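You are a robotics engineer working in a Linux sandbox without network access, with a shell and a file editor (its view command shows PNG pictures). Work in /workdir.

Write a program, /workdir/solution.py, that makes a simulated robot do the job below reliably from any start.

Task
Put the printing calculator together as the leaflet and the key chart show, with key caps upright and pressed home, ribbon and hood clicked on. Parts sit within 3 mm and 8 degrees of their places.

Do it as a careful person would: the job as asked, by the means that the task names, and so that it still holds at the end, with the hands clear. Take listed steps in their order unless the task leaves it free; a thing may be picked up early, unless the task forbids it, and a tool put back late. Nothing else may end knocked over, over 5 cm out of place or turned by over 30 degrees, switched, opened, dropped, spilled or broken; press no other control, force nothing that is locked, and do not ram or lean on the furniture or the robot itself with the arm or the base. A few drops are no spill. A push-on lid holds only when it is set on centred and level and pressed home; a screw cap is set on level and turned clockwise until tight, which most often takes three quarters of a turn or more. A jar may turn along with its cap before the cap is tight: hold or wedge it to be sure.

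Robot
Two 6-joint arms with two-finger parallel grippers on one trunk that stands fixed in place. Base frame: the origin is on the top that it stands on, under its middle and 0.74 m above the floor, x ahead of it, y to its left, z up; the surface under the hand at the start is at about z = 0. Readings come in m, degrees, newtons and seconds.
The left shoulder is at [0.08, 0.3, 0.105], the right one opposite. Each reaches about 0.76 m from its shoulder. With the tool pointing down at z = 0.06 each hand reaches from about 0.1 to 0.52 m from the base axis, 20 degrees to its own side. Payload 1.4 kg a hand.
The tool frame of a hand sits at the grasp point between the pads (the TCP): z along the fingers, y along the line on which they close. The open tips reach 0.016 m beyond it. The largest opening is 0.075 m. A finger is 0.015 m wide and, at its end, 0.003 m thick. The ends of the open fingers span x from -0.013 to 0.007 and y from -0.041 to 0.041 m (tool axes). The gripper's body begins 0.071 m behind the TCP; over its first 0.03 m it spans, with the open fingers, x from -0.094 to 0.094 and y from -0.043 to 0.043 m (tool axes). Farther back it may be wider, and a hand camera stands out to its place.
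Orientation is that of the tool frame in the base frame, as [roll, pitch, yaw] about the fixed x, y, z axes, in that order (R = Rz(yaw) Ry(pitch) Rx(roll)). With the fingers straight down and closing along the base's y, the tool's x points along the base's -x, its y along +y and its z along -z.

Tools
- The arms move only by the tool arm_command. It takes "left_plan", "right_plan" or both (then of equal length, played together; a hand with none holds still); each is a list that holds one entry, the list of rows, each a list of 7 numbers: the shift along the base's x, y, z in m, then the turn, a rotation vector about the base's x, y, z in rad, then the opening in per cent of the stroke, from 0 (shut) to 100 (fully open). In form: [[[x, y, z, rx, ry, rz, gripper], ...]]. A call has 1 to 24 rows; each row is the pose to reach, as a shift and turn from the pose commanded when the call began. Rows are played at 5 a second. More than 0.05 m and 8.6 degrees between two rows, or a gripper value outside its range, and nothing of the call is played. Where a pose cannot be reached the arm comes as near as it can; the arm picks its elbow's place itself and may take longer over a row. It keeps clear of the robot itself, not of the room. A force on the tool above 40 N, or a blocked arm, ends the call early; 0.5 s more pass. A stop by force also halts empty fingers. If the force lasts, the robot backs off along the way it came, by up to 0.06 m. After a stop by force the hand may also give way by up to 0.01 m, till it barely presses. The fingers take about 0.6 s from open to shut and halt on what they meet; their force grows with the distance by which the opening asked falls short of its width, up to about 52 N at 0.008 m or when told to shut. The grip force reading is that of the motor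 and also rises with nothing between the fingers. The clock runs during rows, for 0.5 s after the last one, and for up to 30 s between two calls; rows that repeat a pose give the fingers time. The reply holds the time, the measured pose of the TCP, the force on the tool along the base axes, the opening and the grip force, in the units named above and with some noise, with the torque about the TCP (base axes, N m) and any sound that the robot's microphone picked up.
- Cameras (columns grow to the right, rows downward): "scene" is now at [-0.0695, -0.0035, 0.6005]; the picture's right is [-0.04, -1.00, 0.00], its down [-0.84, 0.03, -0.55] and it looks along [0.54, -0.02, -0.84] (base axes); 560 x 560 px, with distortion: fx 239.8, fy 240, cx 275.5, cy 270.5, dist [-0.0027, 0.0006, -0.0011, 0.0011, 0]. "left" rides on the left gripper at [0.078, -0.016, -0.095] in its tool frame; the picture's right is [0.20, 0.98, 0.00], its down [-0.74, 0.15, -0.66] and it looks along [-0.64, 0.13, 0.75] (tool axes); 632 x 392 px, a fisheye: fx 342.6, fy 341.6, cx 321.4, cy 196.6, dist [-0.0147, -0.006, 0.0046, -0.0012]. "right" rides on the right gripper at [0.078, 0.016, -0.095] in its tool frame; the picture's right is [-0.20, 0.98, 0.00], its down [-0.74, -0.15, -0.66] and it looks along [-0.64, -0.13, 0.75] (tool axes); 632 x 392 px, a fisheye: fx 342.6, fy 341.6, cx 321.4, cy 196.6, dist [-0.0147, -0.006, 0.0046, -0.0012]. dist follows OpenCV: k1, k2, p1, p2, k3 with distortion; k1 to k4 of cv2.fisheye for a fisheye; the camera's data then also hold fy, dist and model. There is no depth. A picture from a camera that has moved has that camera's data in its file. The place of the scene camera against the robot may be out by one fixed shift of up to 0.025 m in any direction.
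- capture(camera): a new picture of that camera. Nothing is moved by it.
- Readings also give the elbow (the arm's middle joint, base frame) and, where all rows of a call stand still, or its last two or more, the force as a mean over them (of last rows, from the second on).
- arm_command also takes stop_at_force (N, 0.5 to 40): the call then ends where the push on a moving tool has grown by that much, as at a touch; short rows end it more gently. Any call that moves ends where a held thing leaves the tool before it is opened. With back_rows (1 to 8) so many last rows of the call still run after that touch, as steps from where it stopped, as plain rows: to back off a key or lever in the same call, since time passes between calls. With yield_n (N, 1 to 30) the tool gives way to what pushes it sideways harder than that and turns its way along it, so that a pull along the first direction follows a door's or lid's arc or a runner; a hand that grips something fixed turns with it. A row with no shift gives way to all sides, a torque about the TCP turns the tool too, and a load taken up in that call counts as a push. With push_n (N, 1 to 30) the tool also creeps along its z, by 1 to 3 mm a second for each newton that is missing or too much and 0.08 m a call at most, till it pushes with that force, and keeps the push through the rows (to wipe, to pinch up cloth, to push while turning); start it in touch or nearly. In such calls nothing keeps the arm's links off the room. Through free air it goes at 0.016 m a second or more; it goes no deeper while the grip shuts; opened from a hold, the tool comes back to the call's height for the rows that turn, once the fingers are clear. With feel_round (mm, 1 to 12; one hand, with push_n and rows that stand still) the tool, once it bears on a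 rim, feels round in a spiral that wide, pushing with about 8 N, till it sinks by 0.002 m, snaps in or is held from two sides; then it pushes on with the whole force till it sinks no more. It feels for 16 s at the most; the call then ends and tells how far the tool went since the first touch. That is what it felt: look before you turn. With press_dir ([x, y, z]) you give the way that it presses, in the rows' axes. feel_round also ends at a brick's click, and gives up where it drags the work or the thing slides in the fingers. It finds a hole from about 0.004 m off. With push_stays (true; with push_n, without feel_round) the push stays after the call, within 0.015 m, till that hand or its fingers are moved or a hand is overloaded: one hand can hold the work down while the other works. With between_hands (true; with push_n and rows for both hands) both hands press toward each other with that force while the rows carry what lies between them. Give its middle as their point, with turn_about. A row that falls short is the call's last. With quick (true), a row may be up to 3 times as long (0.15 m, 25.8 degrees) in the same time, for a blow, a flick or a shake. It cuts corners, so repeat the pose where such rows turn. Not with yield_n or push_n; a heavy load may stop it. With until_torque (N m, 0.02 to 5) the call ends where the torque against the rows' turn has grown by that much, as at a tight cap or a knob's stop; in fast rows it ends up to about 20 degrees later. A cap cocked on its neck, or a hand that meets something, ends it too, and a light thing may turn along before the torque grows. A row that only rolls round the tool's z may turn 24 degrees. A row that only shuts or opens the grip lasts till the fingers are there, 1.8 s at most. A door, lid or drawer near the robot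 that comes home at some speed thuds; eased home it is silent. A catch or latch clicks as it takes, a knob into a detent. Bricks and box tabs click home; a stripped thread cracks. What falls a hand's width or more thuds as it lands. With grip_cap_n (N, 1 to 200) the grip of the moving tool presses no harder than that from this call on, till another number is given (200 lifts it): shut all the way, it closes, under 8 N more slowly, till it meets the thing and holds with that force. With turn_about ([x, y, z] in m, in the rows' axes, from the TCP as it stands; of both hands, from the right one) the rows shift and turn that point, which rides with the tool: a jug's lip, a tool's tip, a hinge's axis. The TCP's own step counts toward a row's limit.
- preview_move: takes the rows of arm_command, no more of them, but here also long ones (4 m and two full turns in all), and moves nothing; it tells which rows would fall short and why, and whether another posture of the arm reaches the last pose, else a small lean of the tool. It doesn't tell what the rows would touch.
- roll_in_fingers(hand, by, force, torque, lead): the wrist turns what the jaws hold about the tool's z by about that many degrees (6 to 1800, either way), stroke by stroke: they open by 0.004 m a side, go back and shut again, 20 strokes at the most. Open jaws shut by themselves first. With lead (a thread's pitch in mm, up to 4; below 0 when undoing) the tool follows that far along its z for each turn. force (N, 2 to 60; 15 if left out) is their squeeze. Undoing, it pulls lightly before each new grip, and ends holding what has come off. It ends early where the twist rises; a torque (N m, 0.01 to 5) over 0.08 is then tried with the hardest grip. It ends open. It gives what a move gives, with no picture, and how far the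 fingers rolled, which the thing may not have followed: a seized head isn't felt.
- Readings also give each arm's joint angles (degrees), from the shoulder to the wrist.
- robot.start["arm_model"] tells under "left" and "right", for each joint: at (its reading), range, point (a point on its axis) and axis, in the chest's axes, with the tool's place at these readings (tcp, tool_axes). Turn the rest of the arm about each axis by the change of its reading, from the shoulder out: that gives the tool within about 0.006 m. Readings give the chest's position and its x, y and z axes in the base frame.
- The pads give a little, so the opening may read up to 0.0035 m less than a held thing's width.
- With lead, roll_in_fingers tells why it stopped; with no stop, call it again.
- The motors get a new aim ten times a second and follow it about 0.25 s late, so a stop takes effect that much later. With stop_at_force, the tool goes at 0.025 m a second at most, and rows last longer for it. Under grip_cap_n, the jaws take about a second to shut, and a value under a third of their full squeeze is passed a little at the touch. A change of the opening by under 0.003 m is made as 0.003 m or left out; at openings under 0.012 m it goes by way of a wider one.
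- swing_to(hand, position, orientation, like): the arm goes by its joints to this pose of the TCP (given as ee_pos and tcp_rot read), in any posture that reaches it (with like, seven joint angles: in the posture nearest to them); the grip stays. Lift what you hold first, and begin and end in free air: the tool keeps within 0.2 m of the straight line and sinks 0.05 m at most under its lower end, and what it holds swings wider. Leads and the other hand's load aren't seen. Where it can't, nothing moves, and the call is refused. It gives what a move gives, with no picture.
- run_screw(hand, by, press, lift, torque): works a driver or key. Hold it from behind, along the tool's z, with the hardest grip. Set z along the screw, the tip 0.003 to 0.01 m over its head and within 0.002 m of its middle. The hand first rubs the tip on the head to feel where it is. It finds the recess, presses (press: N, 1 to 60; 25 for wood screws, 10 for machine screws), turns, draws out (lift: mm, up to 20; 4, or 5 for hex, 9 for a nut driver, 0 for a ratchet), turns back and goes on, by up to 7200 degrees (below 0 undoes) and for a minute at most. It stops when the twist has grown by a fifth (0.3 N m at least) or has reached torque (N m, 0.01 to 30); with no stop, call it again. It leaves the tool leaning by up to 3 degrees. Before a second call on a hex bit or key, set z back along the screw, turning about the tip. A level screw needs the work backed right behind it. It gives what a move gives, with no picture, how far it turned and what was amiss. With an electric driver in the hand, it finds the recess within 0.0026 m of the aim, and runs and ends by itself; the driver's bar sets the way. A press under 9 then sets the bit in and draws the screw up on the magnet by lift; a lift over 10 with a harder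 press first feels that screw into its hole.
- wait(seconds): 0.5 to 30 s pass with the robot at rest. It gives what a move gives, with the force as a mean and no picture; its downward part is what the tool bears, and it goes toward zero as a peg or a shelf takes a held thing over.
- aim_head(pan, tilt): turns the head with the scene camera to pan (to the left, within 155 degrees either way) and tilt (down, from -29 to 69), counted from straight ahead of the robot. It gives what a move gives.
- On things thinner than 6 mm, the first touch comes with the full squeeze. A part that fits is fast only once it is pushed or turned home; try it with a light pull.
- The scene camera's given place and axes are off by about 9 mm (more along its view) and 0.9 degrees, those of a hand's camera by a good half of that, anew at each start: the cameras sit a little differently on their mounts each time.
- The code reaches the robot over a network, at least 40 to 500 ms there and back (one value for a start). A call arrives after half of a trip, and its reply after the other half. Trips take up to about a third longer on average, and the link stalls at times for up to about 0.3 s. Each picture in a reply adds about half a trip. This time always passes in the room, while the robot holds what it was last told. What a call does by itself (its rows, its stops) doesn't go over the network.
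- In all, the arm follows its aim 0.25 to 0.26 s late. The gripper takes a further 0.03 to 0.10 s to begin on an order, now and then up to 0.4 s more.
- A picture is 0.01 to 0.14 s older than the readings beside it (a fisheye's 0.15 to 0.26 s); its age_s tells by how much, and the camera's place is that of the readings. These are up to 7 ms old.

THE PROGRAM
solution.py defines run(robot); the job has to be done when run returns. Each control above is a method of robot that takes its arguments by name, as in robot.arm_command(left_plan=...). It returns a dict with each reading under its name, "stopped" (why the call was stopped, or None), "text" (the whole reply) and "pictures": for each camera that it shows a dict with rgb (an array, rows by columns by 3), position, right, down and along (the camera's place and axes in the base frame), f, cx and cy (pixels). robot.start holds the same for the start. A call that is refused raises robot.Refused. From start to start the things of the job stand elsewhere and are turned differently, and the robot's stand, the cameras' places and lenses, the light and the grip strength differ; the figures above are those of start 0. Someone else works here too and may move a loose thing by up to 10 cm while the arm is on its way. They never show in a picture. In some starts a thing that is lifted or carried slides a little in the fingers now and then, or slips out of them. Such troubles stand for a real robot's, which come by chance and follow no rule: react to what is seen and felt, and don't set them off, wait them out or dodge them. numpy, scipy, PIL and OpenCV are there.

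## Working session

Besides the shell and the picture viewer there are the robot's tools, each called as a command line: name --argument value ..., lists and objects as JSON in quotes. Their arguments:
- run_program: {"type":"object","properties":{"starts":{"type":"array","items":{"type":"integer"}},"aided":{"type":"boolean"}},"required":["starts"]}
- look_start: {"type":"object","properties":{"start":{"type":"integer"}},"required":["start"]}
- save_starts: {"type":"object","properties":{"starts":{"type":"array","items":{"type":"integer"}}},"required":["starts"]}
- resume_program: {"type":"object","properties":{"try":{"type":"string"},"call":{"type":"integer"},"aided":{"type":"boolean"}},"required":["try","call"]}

Start 0 reads:
clock: 0.0
left_ee_pos: [0.3972, 0.2969, 0.1088]
left_tcp_rot: [-179.7, -1.3, -179.9]
left_ft_force: [-0.2, -0.3, 0.2]
left_torque: [-0.04, 0.0, 0.01]
left_opening: 0.075
left_grasp_force: 0.0
left_joint angles: [0.3, 25.7, 0.0, 76.9, 78.7, 89.7, 0.5]
left_elbow: [0.1941, 0.299, 0.3429]
right_ee_pos: [0.3991, -0.2969, 0.117]
right_tcp_rot: [179.8, -1.7, 180.0]
right_ft_force: [-0.4, -0.3, 0.5]
right_torque: [-0.02, -0.01, -0.01]
right_opening: 0.075
right_grasp_force: 0.0
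right_joint angles: [0.4, 26.6, 0.0, 73.8, 81.3, 89.8, 0.4]
right_elbow: [0.1979, -0.2991, 0.3408]
chest position: [0.0001, 0.0001, 0.105]
chest axes: [[1.0, 0.0, 0.0], [0.0, 1.0, 0.0], [0.0, 0.0, 1.0]]
head pan, tilt: [-2.2, 57.0]
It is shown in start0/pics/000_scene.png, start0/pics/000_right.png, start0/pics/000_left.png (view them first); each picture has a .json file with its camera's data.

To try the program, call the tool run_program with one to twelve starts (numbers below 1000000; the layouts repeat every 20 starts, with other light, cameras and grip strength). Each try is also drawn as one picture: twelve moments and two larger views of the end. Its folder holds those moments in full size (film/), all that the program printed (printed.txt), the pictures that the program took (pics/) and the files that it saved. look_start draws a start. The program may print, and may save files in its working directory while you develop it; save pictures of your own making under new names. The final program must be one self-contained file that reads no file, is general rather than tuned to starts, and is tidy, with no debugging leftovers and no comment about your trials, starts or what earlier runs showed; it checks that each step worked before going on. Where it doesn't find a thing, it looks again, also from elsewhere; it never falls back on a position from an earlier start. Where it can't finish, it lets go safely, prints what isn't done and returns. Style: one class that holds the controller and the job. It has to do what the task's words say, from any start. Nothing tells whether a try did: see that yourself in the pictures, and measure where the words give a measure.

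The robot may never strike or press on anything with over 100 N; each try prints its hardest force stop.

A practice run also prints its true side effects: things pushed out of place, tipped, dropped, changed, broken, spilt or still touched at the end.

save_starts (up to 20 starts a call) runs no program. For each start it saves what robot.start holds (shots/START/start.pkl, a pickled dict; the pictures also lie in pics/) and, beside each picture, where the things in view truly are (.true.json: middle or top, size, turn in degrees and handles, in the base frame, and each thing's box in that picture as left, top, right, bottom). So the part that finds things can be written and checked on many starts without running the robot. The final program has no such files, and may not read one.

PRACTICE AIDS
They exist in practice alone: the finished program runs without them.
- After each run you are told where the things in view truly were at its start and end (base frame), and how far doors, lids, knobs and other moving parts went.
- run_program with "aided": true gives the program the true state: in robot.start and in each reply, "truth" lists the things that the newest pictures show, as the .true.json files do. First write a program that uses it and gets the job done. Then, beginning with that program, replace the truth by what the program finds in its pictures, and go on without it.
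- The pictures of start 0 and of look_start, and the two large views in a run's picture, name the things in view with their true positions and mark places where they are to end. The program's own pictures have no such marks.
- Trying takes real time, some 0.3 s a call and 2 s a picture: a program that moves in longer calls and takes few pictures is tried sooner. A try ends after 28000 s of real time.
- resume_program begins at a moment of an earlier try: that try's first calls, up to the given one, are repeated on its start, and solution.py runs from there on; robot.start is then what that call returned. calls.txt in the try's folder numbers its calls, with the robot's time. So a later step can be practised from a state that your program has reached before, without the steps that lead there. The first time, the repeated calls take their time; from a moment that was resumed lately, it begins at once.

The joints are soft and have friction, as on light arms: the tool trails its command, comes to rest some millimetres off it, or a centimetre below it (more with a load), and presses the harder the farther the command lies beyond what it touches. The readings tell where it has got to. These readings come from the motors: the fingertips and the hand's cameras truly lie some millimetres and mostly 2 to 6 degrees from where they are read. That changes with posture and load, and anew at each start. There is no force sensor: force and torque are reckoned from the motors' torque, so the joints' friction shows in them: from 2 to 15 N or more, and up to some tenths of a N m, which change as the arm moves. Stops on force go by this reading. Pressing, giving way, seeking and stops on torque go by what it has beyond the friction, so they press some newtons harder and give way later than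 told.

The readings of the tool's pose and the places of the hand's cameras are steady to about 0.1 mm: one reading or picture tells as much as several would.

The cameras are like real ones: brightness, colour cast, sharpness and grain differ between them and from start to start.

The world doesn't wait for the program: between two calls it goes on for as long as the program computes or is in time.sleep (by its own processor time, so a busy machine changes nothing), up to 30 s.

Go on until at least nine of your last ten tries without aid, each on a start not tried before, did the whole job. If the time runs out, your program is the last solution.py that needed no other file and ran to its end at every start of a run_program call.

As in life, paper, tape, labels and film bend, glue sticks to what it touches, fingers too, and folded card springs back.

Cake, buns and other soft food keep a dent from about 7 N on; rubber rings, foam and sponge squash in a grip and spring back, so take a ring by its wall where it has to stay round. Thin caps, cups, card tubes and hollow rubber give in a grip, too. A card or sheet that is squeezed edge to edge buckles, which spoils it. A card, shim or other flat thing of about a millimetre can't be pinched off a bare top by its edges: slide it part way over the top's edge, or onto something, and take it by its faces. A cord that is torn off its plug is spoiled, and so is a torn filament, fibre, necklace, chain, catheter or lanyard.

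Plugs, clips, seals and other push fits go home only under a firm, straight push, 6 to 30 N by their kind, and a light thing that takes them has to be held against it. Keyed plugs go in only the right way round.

```bash
cd /workdir; ls -laR . | head -50; cat start0/pics/*.json; nproc; free -g; python3 -c "import cv2, numpy, scipy; print(cv2.__version__, numpy.__version__, scipy.__version__)"
```

```text
.:
total 16
drwxr-xr-x  4 agent agent 4096 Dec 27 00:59 .
drwxr-xr-x 22 root  root  4096 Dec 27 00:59 ..
drwxr-xr-x  2 agent agent 4096 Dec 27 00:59 pics
drwxr-xr-x  3 agent agent 4096 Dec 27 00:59 start0

./pics:
total 8
drwxr-xr-x 2 agent agent 4096 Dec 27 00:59 .
drwxr-xr-x 4 agent agent 4096 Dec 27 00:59 ..

./start0:
total 12
drwxr-xr-x 3 agent agent 4096 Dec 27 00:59 .
drwxr-xr-x 4 agent agent 4096 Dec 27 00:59 ..
drwxr-xr-x 2 agent agent 4096 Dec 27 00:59 pics

./start0/pics:
total 1160
drwxr-xr-x 2 agent agent   4096 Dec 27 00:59 .
drwxr-xr-x 3 agent agent   4096 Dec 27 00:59 ..
-rw-r--r-- 1 agent agent    275 Jan  1  1970 000_left.json
-rw-r--r-- 1 agent agent 300534 Jan  1  1970 000_left.png
-rw-r--r-- 1 agent agent    278 Jan  1  1970 000_right.json
-rw-r--r-- 1 agent agent 363235 Jan  1  1970 000_right.png
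-rw-r--r-- 1 agent agent    277 Jan  1  1970 000_scene.json
-rw-r--r-- 1 agent agent 498560 Jan  1  1970 000_scene.png
{"position": [0.3226, 0.2796, 0.206], "right": [-0.2061, 0.9785, -0.0005], "down": [0.7522, 0.1587, 0.6395], "along": [0.6258, 0.1314, -0.7688], "f": 342.6, "cx": 321.4, "cy": 196.6, "fy": 341.6, "dist": [-0.0147, -0.006, 0.0046, -0.0012], "model": "fisheye", "age_s": 0.234}{"position": [0.3237, -0.2806, 0.2144], "right": [0.2027, 0.9792, -0.0031], "down": [0.7566, -0.1546, 0.6354], "along": [0.6217, -0.1311, -0.7722], "f": 342.6, "cx": 321.4, "cy": 196.6, "fy": 341.6, "dist": [-0.0147, -0.006, 0.0046, -0.0012], "model": "fisheye", "age_s": 0.199}{"position": [-0.0695, -0.0035, 0.6005], "right": [-0.0385, -0.9993, 0.0], "down": [-0.8378, 0.0323, -0.545], "along": [0.5446, -0.021, -0.8384], "f": 239.8, "cx": 275.5, "cy": 270.5, "fy": 240.0, "dist": [-0.0027, 0.0006, -0.0011, 0.0011, 0], "model": "radial", "age_s": 0.03}2
               total        used        free      shared  buff/cache   available
Mem:               3           0           3           0           0           3
Swap:              0           0           0
4.12.0 2.3.5 1.16.1
```

View /workdir/start0/pics/000_scene.png

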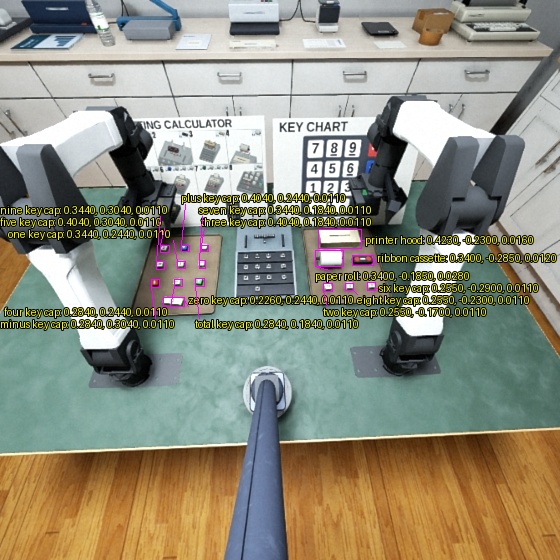

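View /workdir/start0/pics/000_right.png

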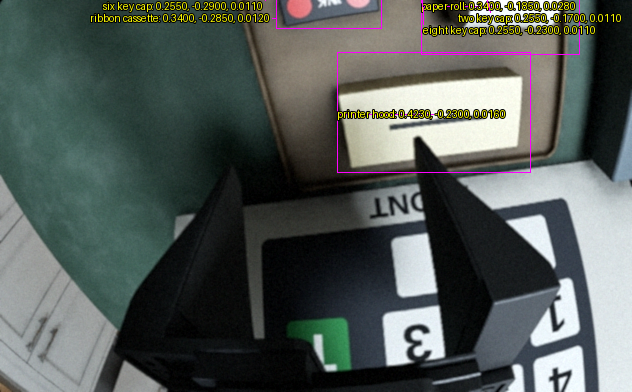

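View /workdir/start0/pics/000_left.png

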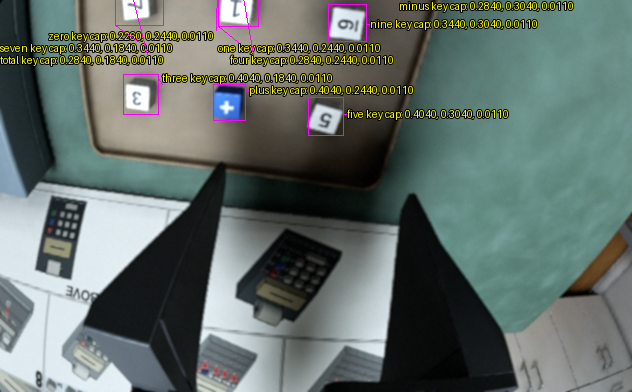

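save_starts --starts '[0,1,2,3,4,5,6,7,8,9,10,11,12,13,14,15,16,17,18,19]'

```text
shots/0: start.pkl, pics/000_scene.true.json, pics/000_right.true.json, pics/000_left.true.json
shots/1: start.pkl, pics/000_scene.true.json, pics/000_right.true.json, pics/000_left.true.json
shots/2: start.pkl, pics/000_scene.true.json, pics/000_right.true.json, pics/000_left.true.json
shots/3: start.pkl, pics/000_scene.true.json, pics/000_right.true.json, pics/000_left.true.json
shots/4: start.pkl, pics/000_scene.true.json, pics/000_right.true.json, pics/000_left.true.json
shots/5: start.pkl, pics/000_scene.true.json, pics/000_right.true.json, pics/000_left.true.json
shots/6: start.pkl, pics/000_scene.true.json, pics/000_right.true.json, pics/000_left.true.json
shots/7: start.pkl, pics/000_scene.true.json, pics/000_right.true.json, pics/000_left.true.json
shots/8: start.pkl, pics/000_scene.true.json, pics/000_right.true.json, pics/000_left.true.json
shots/9: start.pkl, pics/000_scene.true.json, pics/000_right.true.json, pics/000_left.true.json
shots/10: start.pkl, pics/000_scene.true.json, pics/000_right.true.json, pics/000_left.true.json
shots/11: start.pkl, pics/000_scene.true.json, pics/000_right.true.json, pics/000_left.true.json
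shots/12: start.pkl, pics/000_scene.true.json, pics/000_right.true.json, pics/000_left.true.json
shots/13: start.pkl, pics/000_scene.true.json, pics/000_right.true.json, pics/000_left.true.json
shots/14: start.pkl, pics/000_scene.true.json, pics/000_right.true.json, pics/000_left.true.json
shots/15: start.pkl, pics/000_scene.true.json, pics/000_right.true.json, pics/000_left.true.json
shots/16: start.pkl, pics/000_scene.true.json, pics/000_right.true.json, pics/000_left.true.json
shots/17: start.pkl, pics/000_scene.true.json, pics/000_right.true.json, pics/000_left.true.json
shots/18: start.pkl, pics/000_scene.true.json, pics/000_right.true.json, pics/000_left.true.json
shots/19: start.pkl, pics/000_scene.true.json, pics/000_right.true.json, pics/000_left.true.json
```

```bash
cd /workdir; ls -R shots/0; cat shots/0/pics/000_scene.true.json; echo; python3 -c "
import pickle
s=pickle.load(open('shots/0/start.pkl','rb'))
for k,v in s.items():
    if k=='pictures':
        for c,p in v.items(): print(c,{a:(b if a!='rgb' else b.shape) for a,b in p.items()})
    else: print(k,repr(v))
"
```

```text
shots/0:
pics
start.pkl

shots/0/pics:
000_left.json
000_left.png
000_left.true.json
000_right.json
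000_right.png
000_right.true.json
000_scene.json
000_scene.png
000_scene.true.json
{"time_s": 0.0, "things": [{"name": "paper roll", "centre": [0.34, -0.185, 0.028], "size": [0.08, 0.048, 0.048], "yaw": -90.0, "tilt": 0, "foot_top_z": [0.004, 0.052], "box": [315, 250, 343, 266]}, {"name": "zero key cap", "centre": [0.226, 0.244, 0.011], "size": [0.05, 0.017, 0.013], "yaw": -98.0, "tilt": 0, "foot_top_z": [0.004, 0.017], "box": [163, 297, 184, 306]}, {"name": "one key cap", "centre": [0.344, 0.244, 0.011], "size": [0.017, 0.017, 0.013], "yaw": -91.0, "tilt": 0, "foot_top_z": [0.004, 0.017], "box": [177, 261, 185, 268]}, {"name": "two key cap", "centre": [0.255, -0.17, 0.011], "size": [0.017, 0.017, 0.013], "yaw": 6.0, "tilt": 0, "foot_top_z": [0.004, 0.017], "box": [323, 283, 332, 291]}, {"name": "three key cap", "centre": [0.404, 0.184, 0.011], "size": [0.017, 0.017, 0.013], "yaw": -94.0, "tilt": 0, "foot_top_z": [0.004, 0.017], "box": [201, 245, 208, 251]}, {"name": "four key cap", "centre": [0.284, 0.244, 0.011], "size": [0.017, 0.017, 0.013], "yaw": -177.0, "tilt": 0, "foot_top_z": [0.004, 0.017], "box": [174, 279, 182, 286]}, {"name": "five key cap", "centre": [0.404, 0.304, 0.011], "size": [0.017, 0.017, 0.013], "yaw": -97.0, "tilt": 0, "foot_top_z": [0.004, 0.017], "box": [160, 245, 169, 252]}, {"name": "six key cap", "centre": [0.255, -0.29, 0.011], "size": [0.017, 0.017, 0.013], "yaw": -90.0, "tilt": 0, "foot_top_z": [0.004, 0.017], "box": [367, 282, 375, 290]}, {"name": "seven key cap", "centre": [0.344, 0.184, 0.011], "size": [0.017, 0.017, 0.013], "yaw": 7.0, "tilt": 0, "foot_top_z": [0.004, 0.017], "box": [199, 260, 205, 268]}, {"name": "eight key cap", "centre": [0.255, -0.23, 0.011], "size": [0.017, 0.017, 0.013], "yaw": -93.0, "tilt": 0, "foot_top_z": [0.004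, 0.017], "box": [345, 283, 353, 290]}, {"name": "nine key cap", "centre": [0.344, 0.304, 0.011], "size": [0.017, 0.017, 0.013], "yaw": -176.0, "tilt": 0, "foot_top_z": [0.004, 0.017], "box": [156, 261, 164, 269]}, {"name": "total key cap", "centre": [0.284, 0.184, 0.011], "size": [0.017, 0.017, 0.013], "yaw": -96.0, "tilt": 0, "foot_top_z": [0.004, 0.017], "box": [195, 278, 204, 286]}, {"name": "plus key cap", "centre": [0.404, 0.244, 0.011], "size": [0.017, 0.017, 0.013], "yaw": -89.0, "tilt": 0, "foot_top_z": [0.004, 0.017], "box": [181, 245, 189, 251]}, {"name": "minus key cap", "centre": [0.284, 0.304, 0.011], "size": [0.017, 0.017, 0.013], "yaw": 8.0, "tilt": 0, "foot_top_z": [0.004, 0.017], "box": [151, 279, 159, 287]}, {"name": "ribbon cassette", "centre": [0.34, -0.285, 0.012], "size": [0.056, 0.022, 0.015], "yaw": -90.0, "tilt": 0, "foot_top_z": [0.004, 0.019], "box": [352, 255, 373, 265]}, {"name": "printer hood", "centre": [0.423, -0.23, 0.016], "size": [0.12, 0.052, 0.024], "yaw": -90.0, "tilt": 0, "foot_top_z": [0.004, 0.028], "box": [318, 229, 361, 248]}]}
stopped None
text 'clock: 0.0\nleft_ee_pos: [0.3972, 0.2969, 0.1088]\nleft_tcp_rot: [-179.7, -1.3, -179.9]\nleft_ft_force: [-0.2, -0.3, 0.2]\nleft_torque: [-0.04, 0.0, 0.01]\nleft_opening: 0.075\nleft_grasp_force: 0.0\nleft_joint angles: [0.3, 25.7, 0.0, 76.9, 78.7, 89.7, 0.5]\nleft_elbow: [0.1941, 0.299, 0.3429]\nright_ee_pos: [0.3991, -0.2969, 0.117]\nright_tcp_rot: [179.8, -1.7, 180.0]\nright_ft_force: [-0.4, -0.3, 0.5]\nright_torque: [-0.02, -0.01, -0.01]\nright_opening: 0.075\nright_grasp_force: 0.0\nright_joint angles: [0.4, 26.6, 0.0, 73.8, 81.3, 89.8, 0.4]\nright_elbow: [0.1979, -0.2991, 0.3408]\nchest position: [0.0001, 0.0001, 0.105]\nchest axes: [[1.0, 0.0, 0.0], [0.0, 1.0, 0.0], [0.0, 0.0, 1.0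]]\nhead pan, tilt: [-2.2, 57.0]'
clock 0.0
left_ee_pos [0.3972, 0.2969, 0.1088]
left_tcp_rot [-179.7, -1.3, -179.9]
left_ft_force [-0.2, -0.3, 0.2]
left_torque [-0.04, 0.0, 0.01]
left_opening 0.075
left_grasp_force 0.0
left_joint angles [0.3, 25.7, 0.0, 76.9, 78.7, 89.7, 0.5]
left_elbow [0.1941, 0.299, 0.3429]
right_ee_pos [0.3991, -0.2969, 0.117]
right_tcp_rot [179.8, -1.7, 180.0]
right_ft_force [-0.4, -0.3, 0.5]
right_torque [-0.02, -0.01, -0.01]
right_opening 0.075
right_grasp_force 0.0
right_joint angles [0.4, 26.6, 0.0, 73.8, 81.3, 89.8, 0.4]
right_elbow [0.1979, -0.2991, 0.3408]
chest position [0.0001, 0.0001, 0.105]
chest axes [[1.0, 0.0, 0.0], [0.0, 1.0, 0.0], [0.0, 0.0, 1.0]]
head pan, tilt [-2.2, 57.0]
scene {'position': array([-0.0695, -0.0035,  0.6005]), 'right': array([-0.0385, -0.9993,  0.    ]), 'down': array([-0.8378,  0.0323, -0.545 ]), 'along': array([ 0.5446, -0.021 , -0.8384]), 'f': 239.8, 'cx': 275.5, 'cy': 270.5, 'fy': 240.0, 'dist': array([-0.0027,  0.0006, -0.0011,  0.0011,  0.    ]), 'model': 'radial', 'age_s': 0.03, 'rgb': (560, 560, 3)}
right {'position': array([ 0.3237, -0.2806,  0.2144]), 'right': array([ 0.2027,  0.9792, -0.0031]), 'down': array([ 0.7566, -0.1546,  0.6354]), 'along': array([ 0.6217, -0.1311, -0.7722]), 'f': 342.6, 'cx': 321.4, 'cy': 196.6, 'fy': 341.6, 'dist': array([-0.0147, -0.006 ,  0.0046, -0.0012]), 'model': 'fisheye', 'age_s': 0.199, 'rgb': (392, 632, 3)}
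left {'position': array([0.3226, 0.2796, 0.206 ]), 'right': array([-2.061e-01,  9.785e-01, -5.000e-04]), 'down': array([0.7522, 0.1587, 0.6395]), 'along': array([ 0.6258,  0.1314, -0.7688]), 'f': 342.6, 'cx': 321.4, 'cy': 196.6, 'fy': 341.6, 'dist': array([-0.0147, -0.006 ,  0.0046, -0.0012]), 'model': 'fisheye', 'age_s': 0.234, 'rgb': (392, 632, 3)}
arm_model {'left': {'at': [0.33, 25.68, 0.0, 76.94, 78.69, 89.73, 0.47], 'range': [[-148.0, 173.0], [-88.0, 118.0], [0.0, 0.0], [2.0, 175.0], [-88.0, 88.0], [2.0, 178.0], [-118.0, 118.0]], 'point': [[0.06, 0.3, -0.0409], [0.08, 0.2999, 0.0], [0.08, 0.2999, 0.0], [0.1944, 0.2992, 0.238], [0.4466, 0.2978, 0.243], [0.4844, 0.2976, 0.1681], [0.4441, 0.2976, 0.1337]], 'axis': [[0.0, 0.0, -1.0], [0.0057, 1.0, 0.0], [0.0, 0.0, 0.0], [0.0057, 1.0, 0.0], [0.0057, 1.0, 0.0], [0.9997, -0.0057, -0.023], [0.023, 0.0046, 0.9997]], 'slides': [False, False, False, False, False, False, False], 'tcp': [0.3971, 0.2969, 0.0037], 'tool_axes': [[-0.9997, -0.0024, 0.023], [-0.0025, 1.0, -0.0046], [-0.023, -0.0046, -0.9997]]}, 'right': {'at': [0.38, 26.57, 0.0, 73.8, 81.28, 89.8, 0.4], 'range': [[-148.0, 173.0], [-88.0, 118.0], [0.0, 0.0], [2.0, 175.0], [-88.0, 88.0], [2.0, 178.0], [-118.0, 118.0]], 'point': [[0.06, -0.3, -0.0409], [0.08, -0.2998, 0.0], [0.08, -0.2998, 0.0], [0.1981, -0.2991, 0.2361], [0.4499, -0.2974, 0.2511], [0.4872, -0.2972, 0.1759], [0.4467, -0.2973, 0.1418]], 'axis': [[0.0, 0.0, 1.0], [-0.0066, 1.0, 0.0], [0.0, 0.0, 0.0], [-0.0066, 1.0, 0.0], [-0.0066, 1.0, 0.0], [-0.9996, -0.0066, 0.0288], [-0.0288, 0.0032, -0.9996]], 'slides': [False, False, False, False, False, False, False], 'tcp': [0.399, -0.2969, 0.0121], 'tool_axes': [[-0.9996, 0.0003, 0.0288], [0.0004, 1.0, 0.0032], [-0.0288, 0.0032, -0.9996]]}}
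```

```bash
cd /workdir; mkdir -p tools scratch; python3 -c "
import pickle,cv2,numpy as np,json
ims=[]
for i in range(20):
    s=pickle.load(open(f'shots/{i}/start.pkl','rb'))
    im=s['pictures']['scene']['rgb']
    ims.append(cv2.resize(im[100:340,110:430],None,fx=1.5,fy=1.5,interpolation=cv2.INTER_CUBIC))
    p=s['pictures']
    print(i,s['left_ee_pos'],s['right_ee_pos'],s['head pan, tilt'],p['scene']['position'],p['scene']['f'],p['left']['f'],p['left']['cx'],p['left']['cy'],p['right']['f'],s['chest position'])
for k in range(2):
  g=np.vstack([np.hstack(ims[k*10+r*4:k*10+r*4+4]) if r<2 else np.hstack(ims[k*10+8:k*10+10]+[ims[0]*0]*2) for r in range(3)])
  cv2.imwrite(f'scratch/all{k}.png',g[:,:,::-1])
s=pickle.load(open(f'shots/0/start.pkl','rb'))
cv2.imwrite('scratch/s0.png',cv2.resize(s['pictures']['scene']['rgb'][100:340,110:430,::-1],None,fx=4,fy=4,interpolation=cv2.INTER_CUBIC))
"
```

```text
0 [0.3972, 0.2969, 0.1088] [0.3991, -0.2969, 0.117] [-2.2, 57.0] [-0.0695 -0.0035  0.6005] 239.8 342.6 321.4 196.6 342.6 [0.0001, 0.0001, 0.105]
1 [0.3973, 0.297, 0.1103] [0.397, -0.2966, 0.1188] [-0.9, 44.5] [-0.0514 -0.0017  0.6222] 250.1 342.6 321.4 196.6 342.6 [0.0001, -0.0001, 0.105]
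2 [0.3962, 0.2968, 0.1102] [0.3973, -0.2966, 0.1187] [-0.7, 59.3] [-0.0733 -0.001   0.5969] 301.9 342.6 321.4 196.6 342.6 [0.0001, 0.0, 0.105]
3 [0.3976, 0.2963, 0.1089] [0.3981, -0.2966, 0.1169] [12.5, 56.6] [-0.071   0.0197  0.6011] 280.2 342.6 321.4 196.6 342.6 [-0.0001, 0.0001, 0.1047]
4 [0.3969, 0.2967, 0.1099] [0.3963, -0.2971, 0.1183] [2.0, 44.5] [-0.0515  0.0037  0.6222] 254.8 342.6 321.4 196.6 342.6 [-0.0, -0.0001, 0.1052]
5 [0.3983, 0.2964, 0.1081] [0.397, -0.297, 0.1187] [7.4, 62.6] [-0.0797  0.0104  0.592 ] 230.5 342.6 321.4 196.6 342.6 [0.0, 0.0, 0.105]
6 [0.3964, 0.2964, 0.1102] [0.3976, -0.2964, 0.1183] [4.1, 56.6] [-0.069   0.0066  0.6011] 288.5 342.6 321.4 196.6 342.6 [0.0, -0.0, 0.1049]
7 [0.3986, 0.297, 0.1101] [0.3973, -0.2968, 0.118] [0.0, 59.4] [-7.350e-02  1.000e-04  5.966e-01] 295.3 342.6 321.4 196.6 342.6 [-0.0002, 0.0, 0.1048]
8 [0.3988, 0.297, 0.108] [0.3979, -0.297, 0.1174] [3.5, 57.4] [-0.0703  0.0054  0.5997] 266.7 342.6 321.4 196.6 342.6 [0.0001, -0.0, 0.1051]
9 [0.3933, 0.2963, 0.1098] [0.3976, -0.2968, 0.1167] [11.7, 56.1] [-0.0698  0.0187  0.602 ] 280.3 342.6 321.4 196.6 342.6 [-0.0, 0.0002, 0.105]
10 [0.3976, 0.297, 0.1128] [0.3953, -0.2968, 0.1217] [-4.3, 45.6] [-0.053  -0.008   0.6201] 247.9 342.6 321.4 196.6 342.6 [-0.0001, 0.0001, 0.1051]
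11 [0.3983, 0.2968, 0.1184] [0.3942, -0.2968, 0.1218] [-5.9, 49.6] [-0.0587 -0.0104  0.613 ] 223.7 342.6 321.4 196.6 342.6 [-0.0001, 0.0001, 0.1047]
12 [0.3956, 0.2968, 0.1138] [0.3971, -0.2966, 0.1185] [-6.5, 49.4] [-0.0585 -0.0116  0.6132] 232.3 342.6 321.4 196.6 342.6 [0.0001, -0.0001, 0.105]
13 [0.397, 0.296, 0.1099] [0.3978, -0.2965, 0.1181] [15.4, 61.1] [-0.0795  0.0223  0.5942] 238.3 342.6 321.4 196.6 342.6 [0.0, -0.0001, 0.105]
14 [0.3975, 0.2962, 0.1103] [0.397, -0.2971, 0.1184] [-13.8, 53.1] [-0.066  -0.023   0.6068] 273.6 342.6 321.4 196.6 342.6 [0.0, -0.0001, 0.1051]
15 [0.3972, 0.2968, 0.1105] [0.3965, -0.2964, 0.1186] [15.6, 62.8] [-0.0823  0.0217  0.5918] 243.8 342.6 321.4 196.6 342.6 [-0.0001, 0.0001, 0.1051]
16 [0.3962, 0.2969, 0.1122] [0.3948, -0.297, 0.1204] [2.3, 50.3] [-0.0592  0.0041  0.6117] 299.4 342.6 321.4 196.6 342.6 [-0.0, 0.0001, 0.1051]
17 [0.3975, 0.2968, 0.11] [0.3977, -0.297, 0.1176] [0.0, 55.4] [-6.690e-02 -1.000e-04  6.029e-01] 296.2 342.6 321.4 196.6 342.6 [0.0, 0.0001, 0.1048]
18 [0.3974, 0.2965, 0.1104] [0.3971, -0.2967, 0.119] [13.6, 55.7] [-0.0699  0.0218  0.6025] 243.7 342.6 321.4 196.6 342.6 [0.0, 0.0002, 0.105]
19 [0.3927, 0.2968, 0.1099] [0.397, -0.2966, 0.1179] [1.7, 55.0] [-0.0663  0.0027  0.6036] 281.7 342.6 321.4 196.6 342.6 [0.0001, -0.0001, 0.105]
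```

View /workdir/scratch/s0.png

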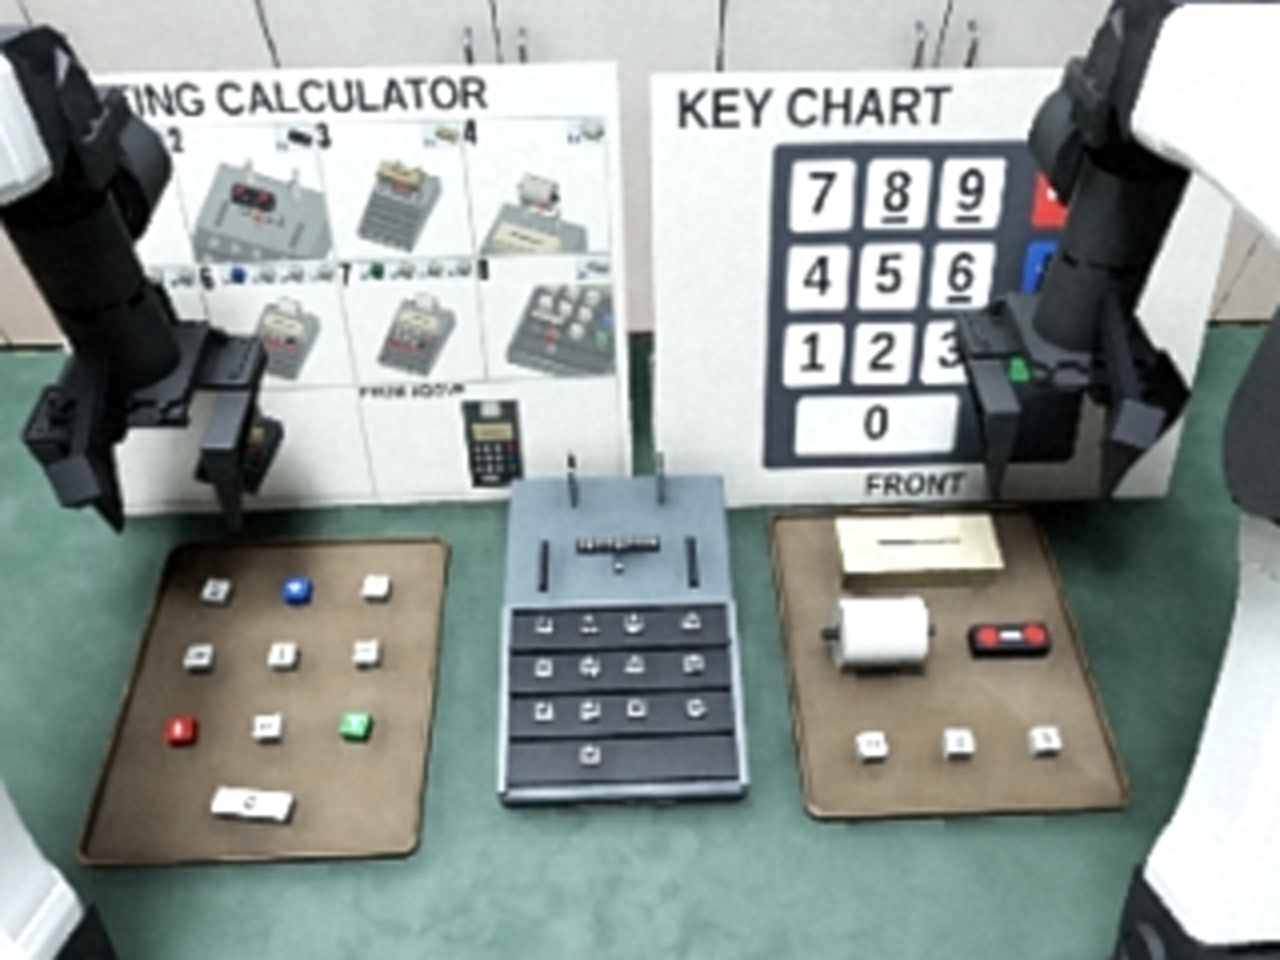

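View /workdir/scratch/all0.png

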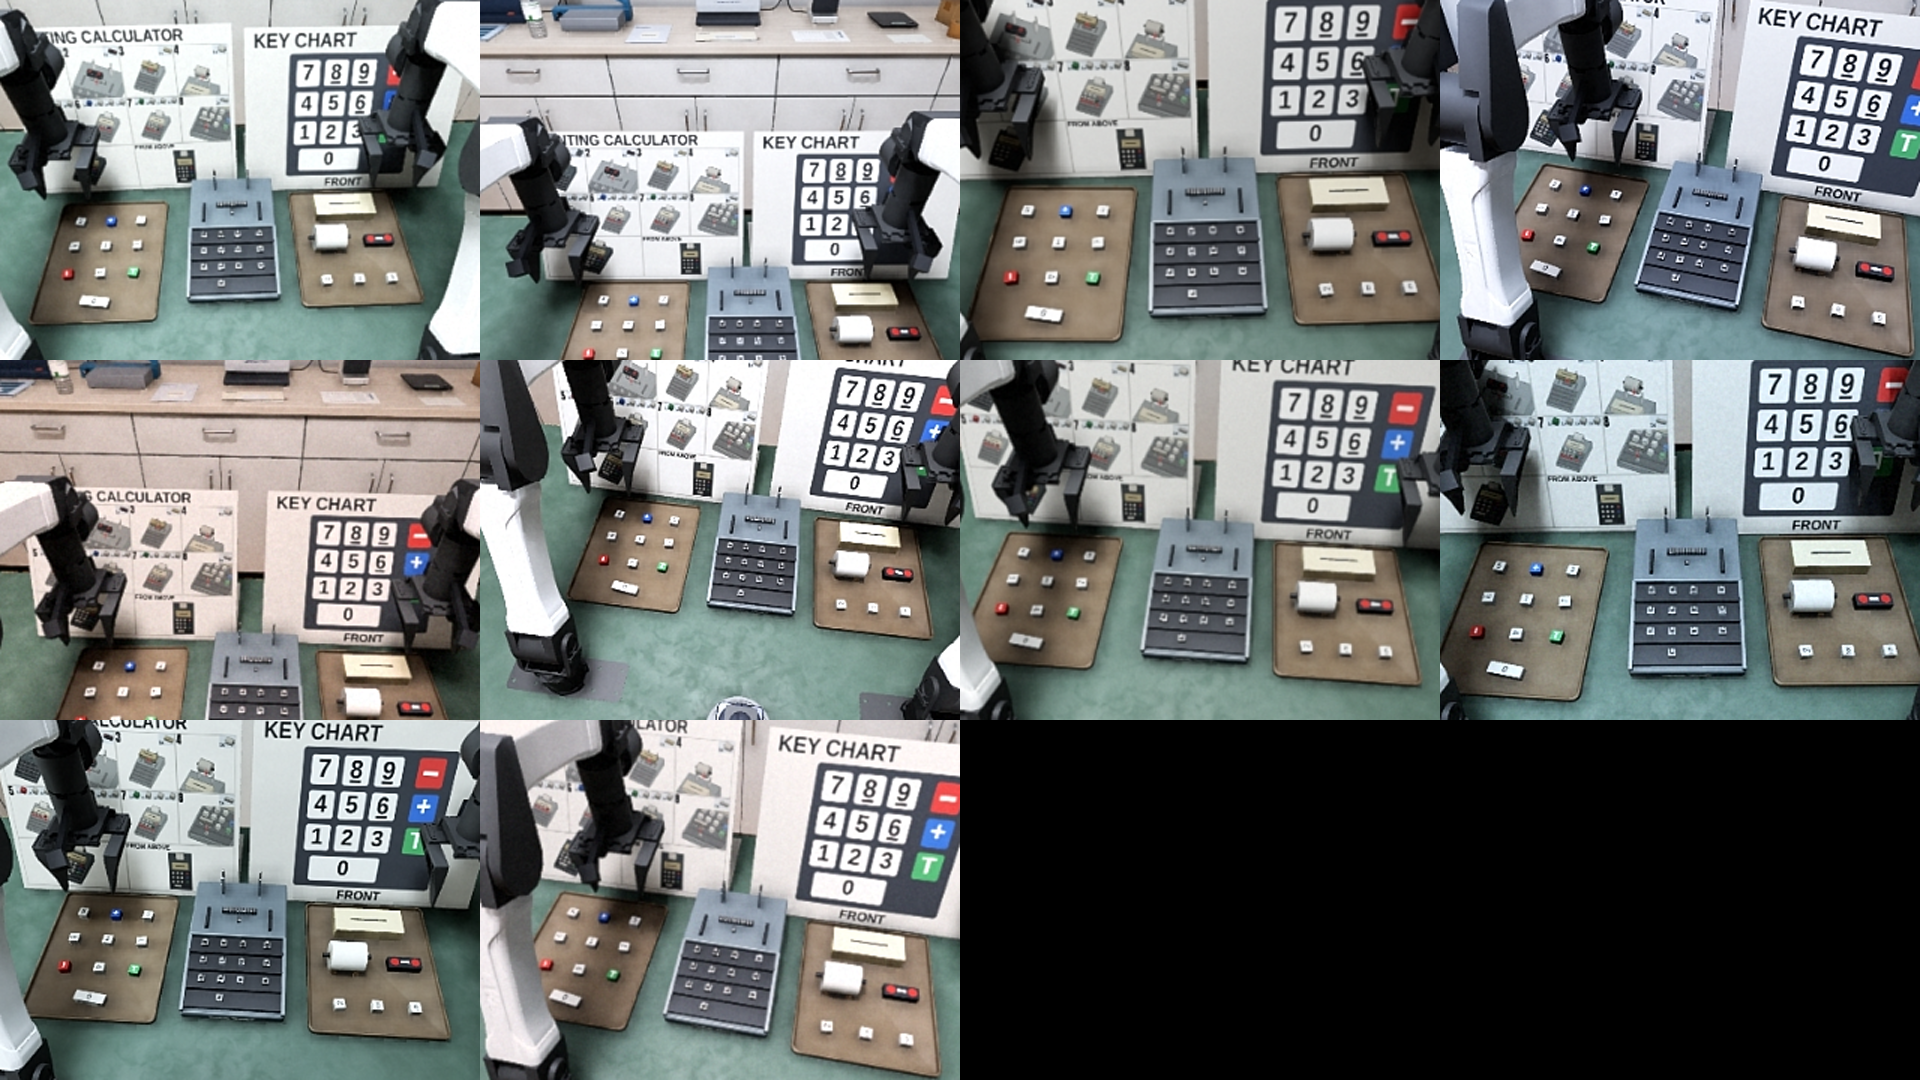

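View /workdir/scratch/all1.png

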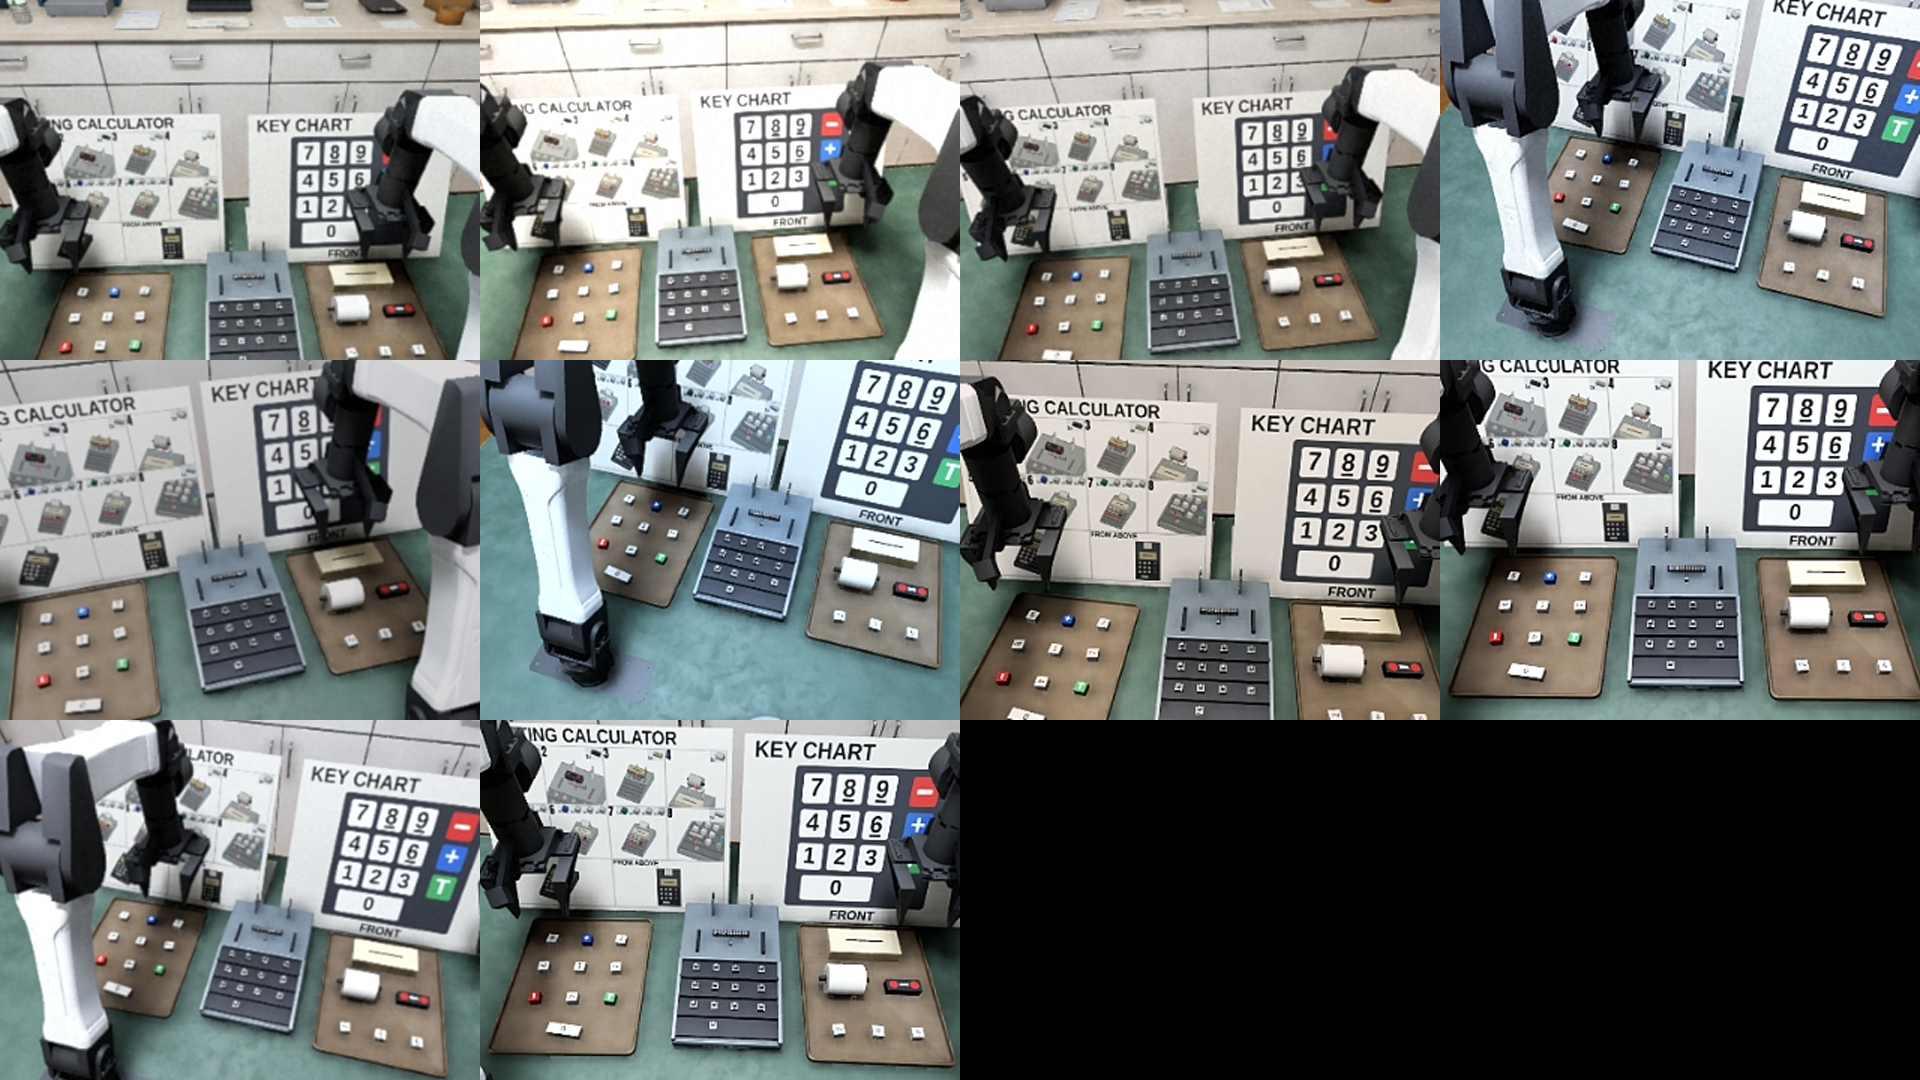

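```bash
cd /workdir; python3 -c "
import json,numpy as np
D={}
for i in range(20):
    t=json.load(open(f'shots/{i}/pics/000_scene.true.json'))
    for th in t['things']:
        D.setdefault(th['name'],{})[i]=(th['centre'],th['yaw'],th['tilt'])
for n,d in D.items():
    print(n)
    print('  ',' '.join(f'{i}:({c[0]*1000:.0f},{c[1]*1000:.0f},{y:.0f})' for i,(c,y,t) in d.items()))
"
```

```text
paper roll
   0:(340,-185,-90) 1:(340,-235,-90) 2:(290,-185,-90) 3:(340,-85,-90) 4:(340,-185,-90) 5:(340,-185,-90) 6:(340,-135,-90) 7:(290,-185,-90) 8:(340,-135,-90) 9:(340,-85,-90) 10:(340,-235,-90) 11:(340,-185,-90) 12:(340,-185,-90) 13:(340,-85,-90) 14:(340,-285,-90) 15:(340,-85,-90) 16:(340,-185,-90) 17:(340,-185,-90) 18:(340,-85,-90) 19:(340,-185,-90)
zero key cap
   0:(226,244,-98) 1:(242,180,-98) 2:(178,229,-100) 3:(224,333,-98) 4:(235,236,-95) 5:(238,243,-99) 6:(230,314,-98) 7:(178,256,-102) 8:(242,280,-98) 9:(227,347,-98) 10:(236,219,-99) 11:(236,229,-97) 12:(234,243,-101) 13:(236,338,-96) 14:(241,156,-98) 15:(231,328,-99) 16:(229,262,-103) 17:(242,230,-98) 18:(234,344,-96) 19:(237,247,-96)
one key cap
   0:(344,244,-91) 1:(360,180,-91) 2:(296,225,-93) 3:(342,334,-91) 4:(352,241,-88) 5:(356,241,-92) 6:(348,315,-91) 7:(296,248,-95) 8:(360,280,-91) 9:(345,347,-91) 10:(354,216,-92) 11:(354,232,-90) 12:(352,237,-94) 13:(354,342,-89) 14:(359,156,-91) 15:(349,325,-92) 16:(347,253,-96) 17:(360,230,-91) 18:(352,348,-89) 19:(355,250,-89)
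two key cap
   0:(255,-170,6) 1:(255,-220,6) 2:(205,-170,6) 3:(255,-70,6) 4:(255,-170,6) 5:(255,-170,6) 6:(255,-120,6) 7:(205,-170,6) 8:(255,-120,6) 9:(255,-70,6) 10:(255,-220,6) 11:(255,-170,6) 12:(255,-170,6) 13:(255,-70,6) 14:(255,-270,6) 15:(255,-70,6) 16:(255,-170,6) 17:(255,-170,6) 18:(255,-70,6) 19:(255,-170,6)
three key cap
   0:(404,184,-94) 1:(420,120,-94) 2:(354,163,-96) 3:(402,274,-94) 4:(415,184,-91) 5:(416,181,-95) 6:(408,255,-94) 7:(351,184,-98) 8:(420,220,-94) 9:(405,288,-94) 10:(412,155,-95) 11:(415,173,-93) 12:(409,174,-97) 13:(416,285,-92) 14:(420,96,-94) 15:(408,263,-95) 16:(401,188,-99) 17:(420,170,-94) 18:(414,291,-92) 19:(416,192,-92)
four key cap
   0:(284,244,-177) 1:(300,180,-177) 2:(236,227,-179) 3:(282,333,-177) 4:(293,238,-174) 5:(296,242,-178) 6:(288,314,-177) 7:(236,252,179) 8:(300,280,-177) 9:(285,347,-177) 10:(294,217,-178) 11:(294,231,-176) 12:(292,240,-180) 13:(294,340,-175) 14:(299,156,-177) 15:(289,326,-178) 16:(287,258,178) 17:(300,230,-177) 18:(292,346,-175) 19:(295,248,-175)
five key cap
   0:(404,304,-97) 1:(420,240,-97) 2:(357,283,-99) 3:(401,394,-97) 4:(409,304,-94) 5:(417,301,-98) 6:(408,375,-97) 7:(360,303,-101) 8:(420,340,-97) 9:(405,408,-97) 10:(415,275,-98) 11:(412,293,-96) 12:(414,294,-100) 13:(411,405,-95) 14:(419,216,-97) 15:(411,383,-98) 16:(411,307,-102) 17:(420,290,-97) 18:(410,411,-95) 19:(413,312,-95)
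six key cap
   0:(255,-290,-90) 1:(255,-340,-90) 2:(205,-290,-90) 3:(255,-190,-90) 4:(255,-290,-90) 5:(255,-290,-90) 6:(255,-240,-90) 7:(205,-290,-90) 8:(255,-240,-90) 9:(255,-190,-90) 10:(255,-340,-90) 11:(255,-290,-90) 12:(255,-290,-90) 13:(255,-190,-90) 14:(255,-390,-90) 15:(255,-190,-90) 16:(255,-290,-90) 17:(255,-290,-90) 18:(255,-190,-90) 19:(255,-290,-90)
seven key cap
   0:(344,184,7) 1:(360,120,7) 2:(294,165,5) 3:(342,274,7) 4:(355,181,10) 5:(356,181,6) 6:(348,255,7) 7:(292,188,3) 8:(360,220,7) 9:(345,287,7) 10:(352,156,6) 11:(355,172,8) 12:(349,177,4) 13:(356,283,9) 14:(360,96,7) 15:(348,265,6) 16:(342,193,2) 17:(360,170,7) 18:(354,288,9) 19:(356,190,9)
eight key cap
   0:(255,-230,-93) 1:(255,-280,-93) 2:(205,-230,-93) 3:(255,-130,-93) 4:(255,-230,-93) 5:(255,-230,-93) 6:(255,-180,-93) 7:(205,-230,-93) 8:(255,-180,-93) 9:(255,-130,-93) 10:(255,-280,-93) 11:(255,-230,-93) 12:(255,-230,-93) 13:(255,-130,-93) 14:(255,-330,-93) 15:(255,-130,-93) 16:(255,-230,-93) 17:(255,-230,-93) 18:(255,-130,-93) 19:(255,-230,-93)
nine key cap
   0:(344,304,-176) 1:(360,240,-176) 2:(297,285,-178) 3:(341,394,-176) 4:(350,301,-173) 5:(357,301,-177) 6:(348,375,-176) 7:(300,308,180) 8:(360,340,-176) 9:(345,407,-176) 10:(355,276,-177) 11:(352,292,-175) 12:(354,297,-179) 13:(351,402,-174) 14:(359,216,-176) 15:(351,385,-177) 16:(352,312,179) 17:(360,290,-176) 18:(350,408,-174) 19:(353,310,-174)
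total key cap
   0:(284,184,-96) 1:(300,120,-96) 2:(234,167,-98) 3:(282,273,-96) 4:(295,178,-93) 5:(296,182,-97) 6:(288,254,-96) 7:(232,192,-100) 8:(300,220,-96) 9:(285,287,-96) 10:(292,157,-97) 11:(295,171,-95) 12:(289,180,-99) 13:(296,280,-94) 14:(300,96,-96) 15:(288,266,-97) 16:(282,198,-101) 17:(300,170,-96) 18:(294,286,-94) 19:(296,188,-94)
plus key cap
   0:(404,244,-89) 1:(420,180,-89) 2:(355,223,-91) 3:(402,334,-89) 4:(412,244,-86) 5:(416,241,-90) 6:(408,315,-89) 7:(356,243,-93) 8:(420,280,-89) 9:(405,348,-89) 10:(414,215,-90) 11:(414,233,-88) 12:(412,234,-92) 13:(414,345,-87) 14:(419,156,-89) 15:(409,323,-90) 16:(406,248,-94) 17:(420,230,-89) 18:(412,351,-87) 19:(415,252,-87)
minus key cap
   0:(284,304,8) 1:(300,240,8) 2:(237,287,6) 3:(281,393,8) 4:(290,298,11) 5:(297,302,7) 6:(288,374,8) 7:(240,312,4) 8:(300,340,8) 9:(285,407,8) 10:(295,277,7) 11:(292,291,9) 12:(294,300,5) 13:(291,400,10) 14:(299,216,8) 15:(291,386,7) 16:(292,317,3) 17:(300,290,8) 18:(290,406,10) 19:(293,308,10)
ribbon cassette
   0:(340,-285,-90) 1:(340,-335,-90) 2:(290,-285,-90) 3:(340,-185,-90) 4:(340,-285,-90) 5:(340,-285,-90) 6:(340,-235,-90) 7:(290,-285,-90) 8:(340,-235,-90) 9:(340,-185,-90) 10:(340,-335,-90) 11:(340,-285,-90) 12:(340,-285,-90) 13:(340,-185,-90) 14:(340,-385,-90) 15:(340,-185,-90) 16:(340,-285,-90) 17:(340,-285,-90) 18:(340,-185,-90) 19:(340,-285,-90)
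printer hood
   0:(423,-230,-90) 1:(423,-280,-90) 2:(373,-230,-90) 3:(423,-130,-90) 4:(423,-230,-90) 5:(423,-230,-90) 6:(423,-180,-90) 7:(373,-230,-90) 8:(423,-180,-90) 9:(423,-130,-90) 10:(423,-280,-90) 11:(423,-230,-90) 12:(423,-230,-90) 13:(423,-130,-90) 14:(423,-330,-90) 15:(423,-130,-90) 16:(423,-230,-90) 17:(423,-230,-90) 18:(423,-130,-90) 19:(423,-230,-90)
```

look_start --start 7

```text
clock: 0.0
left_ee_pos: [0.3986, 0.297, 0.1101]
left_tcp_rot: [-179.8, -1.2, 180.0]
left_ft_force: [-0.6, -0.6, -0.6]
left_torque: [-0.03, 0.02, 0.01]
left_opening: 0.0749
left_grasp_force: 0.1
left_joint angles: [0.4, 25.9, 0.0, 76.2, 79.0, 89.8, 0.4]
left_elbow: [0.195, 0.2989, 0.343]
right_ee_pos: [0.3973, -0.2968, 0.118]
right_tcp_rot: [179.7, -2.1, -179.4]
right_ft_force: [0.6, -0.2, -0.1]
right_torque: [-0.01, 0.02, -0.03]
right_opening: 0.0749
right_grasp_force: 0.0
right_joint angles: [0.4, 26.7, 0.0, 73.6, 81.9, 89.7, -0.2]
right_elbow: [0.1979, -0.299, 0.341]
chest position: [-0.0002, 0.0, 0.1048]
chest axes: [[1.0, 0.0, 0.0], [0.0, 1.0, 0.0], [0.0, 0.0, 1.0]]
head pan, tilt: [0.0, 59.4]
pictures: runs/002_start7/pics/000_scene.png, runs/002_start7/pics/000_right.png, runs/002_start7/pics/000_left.png
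```

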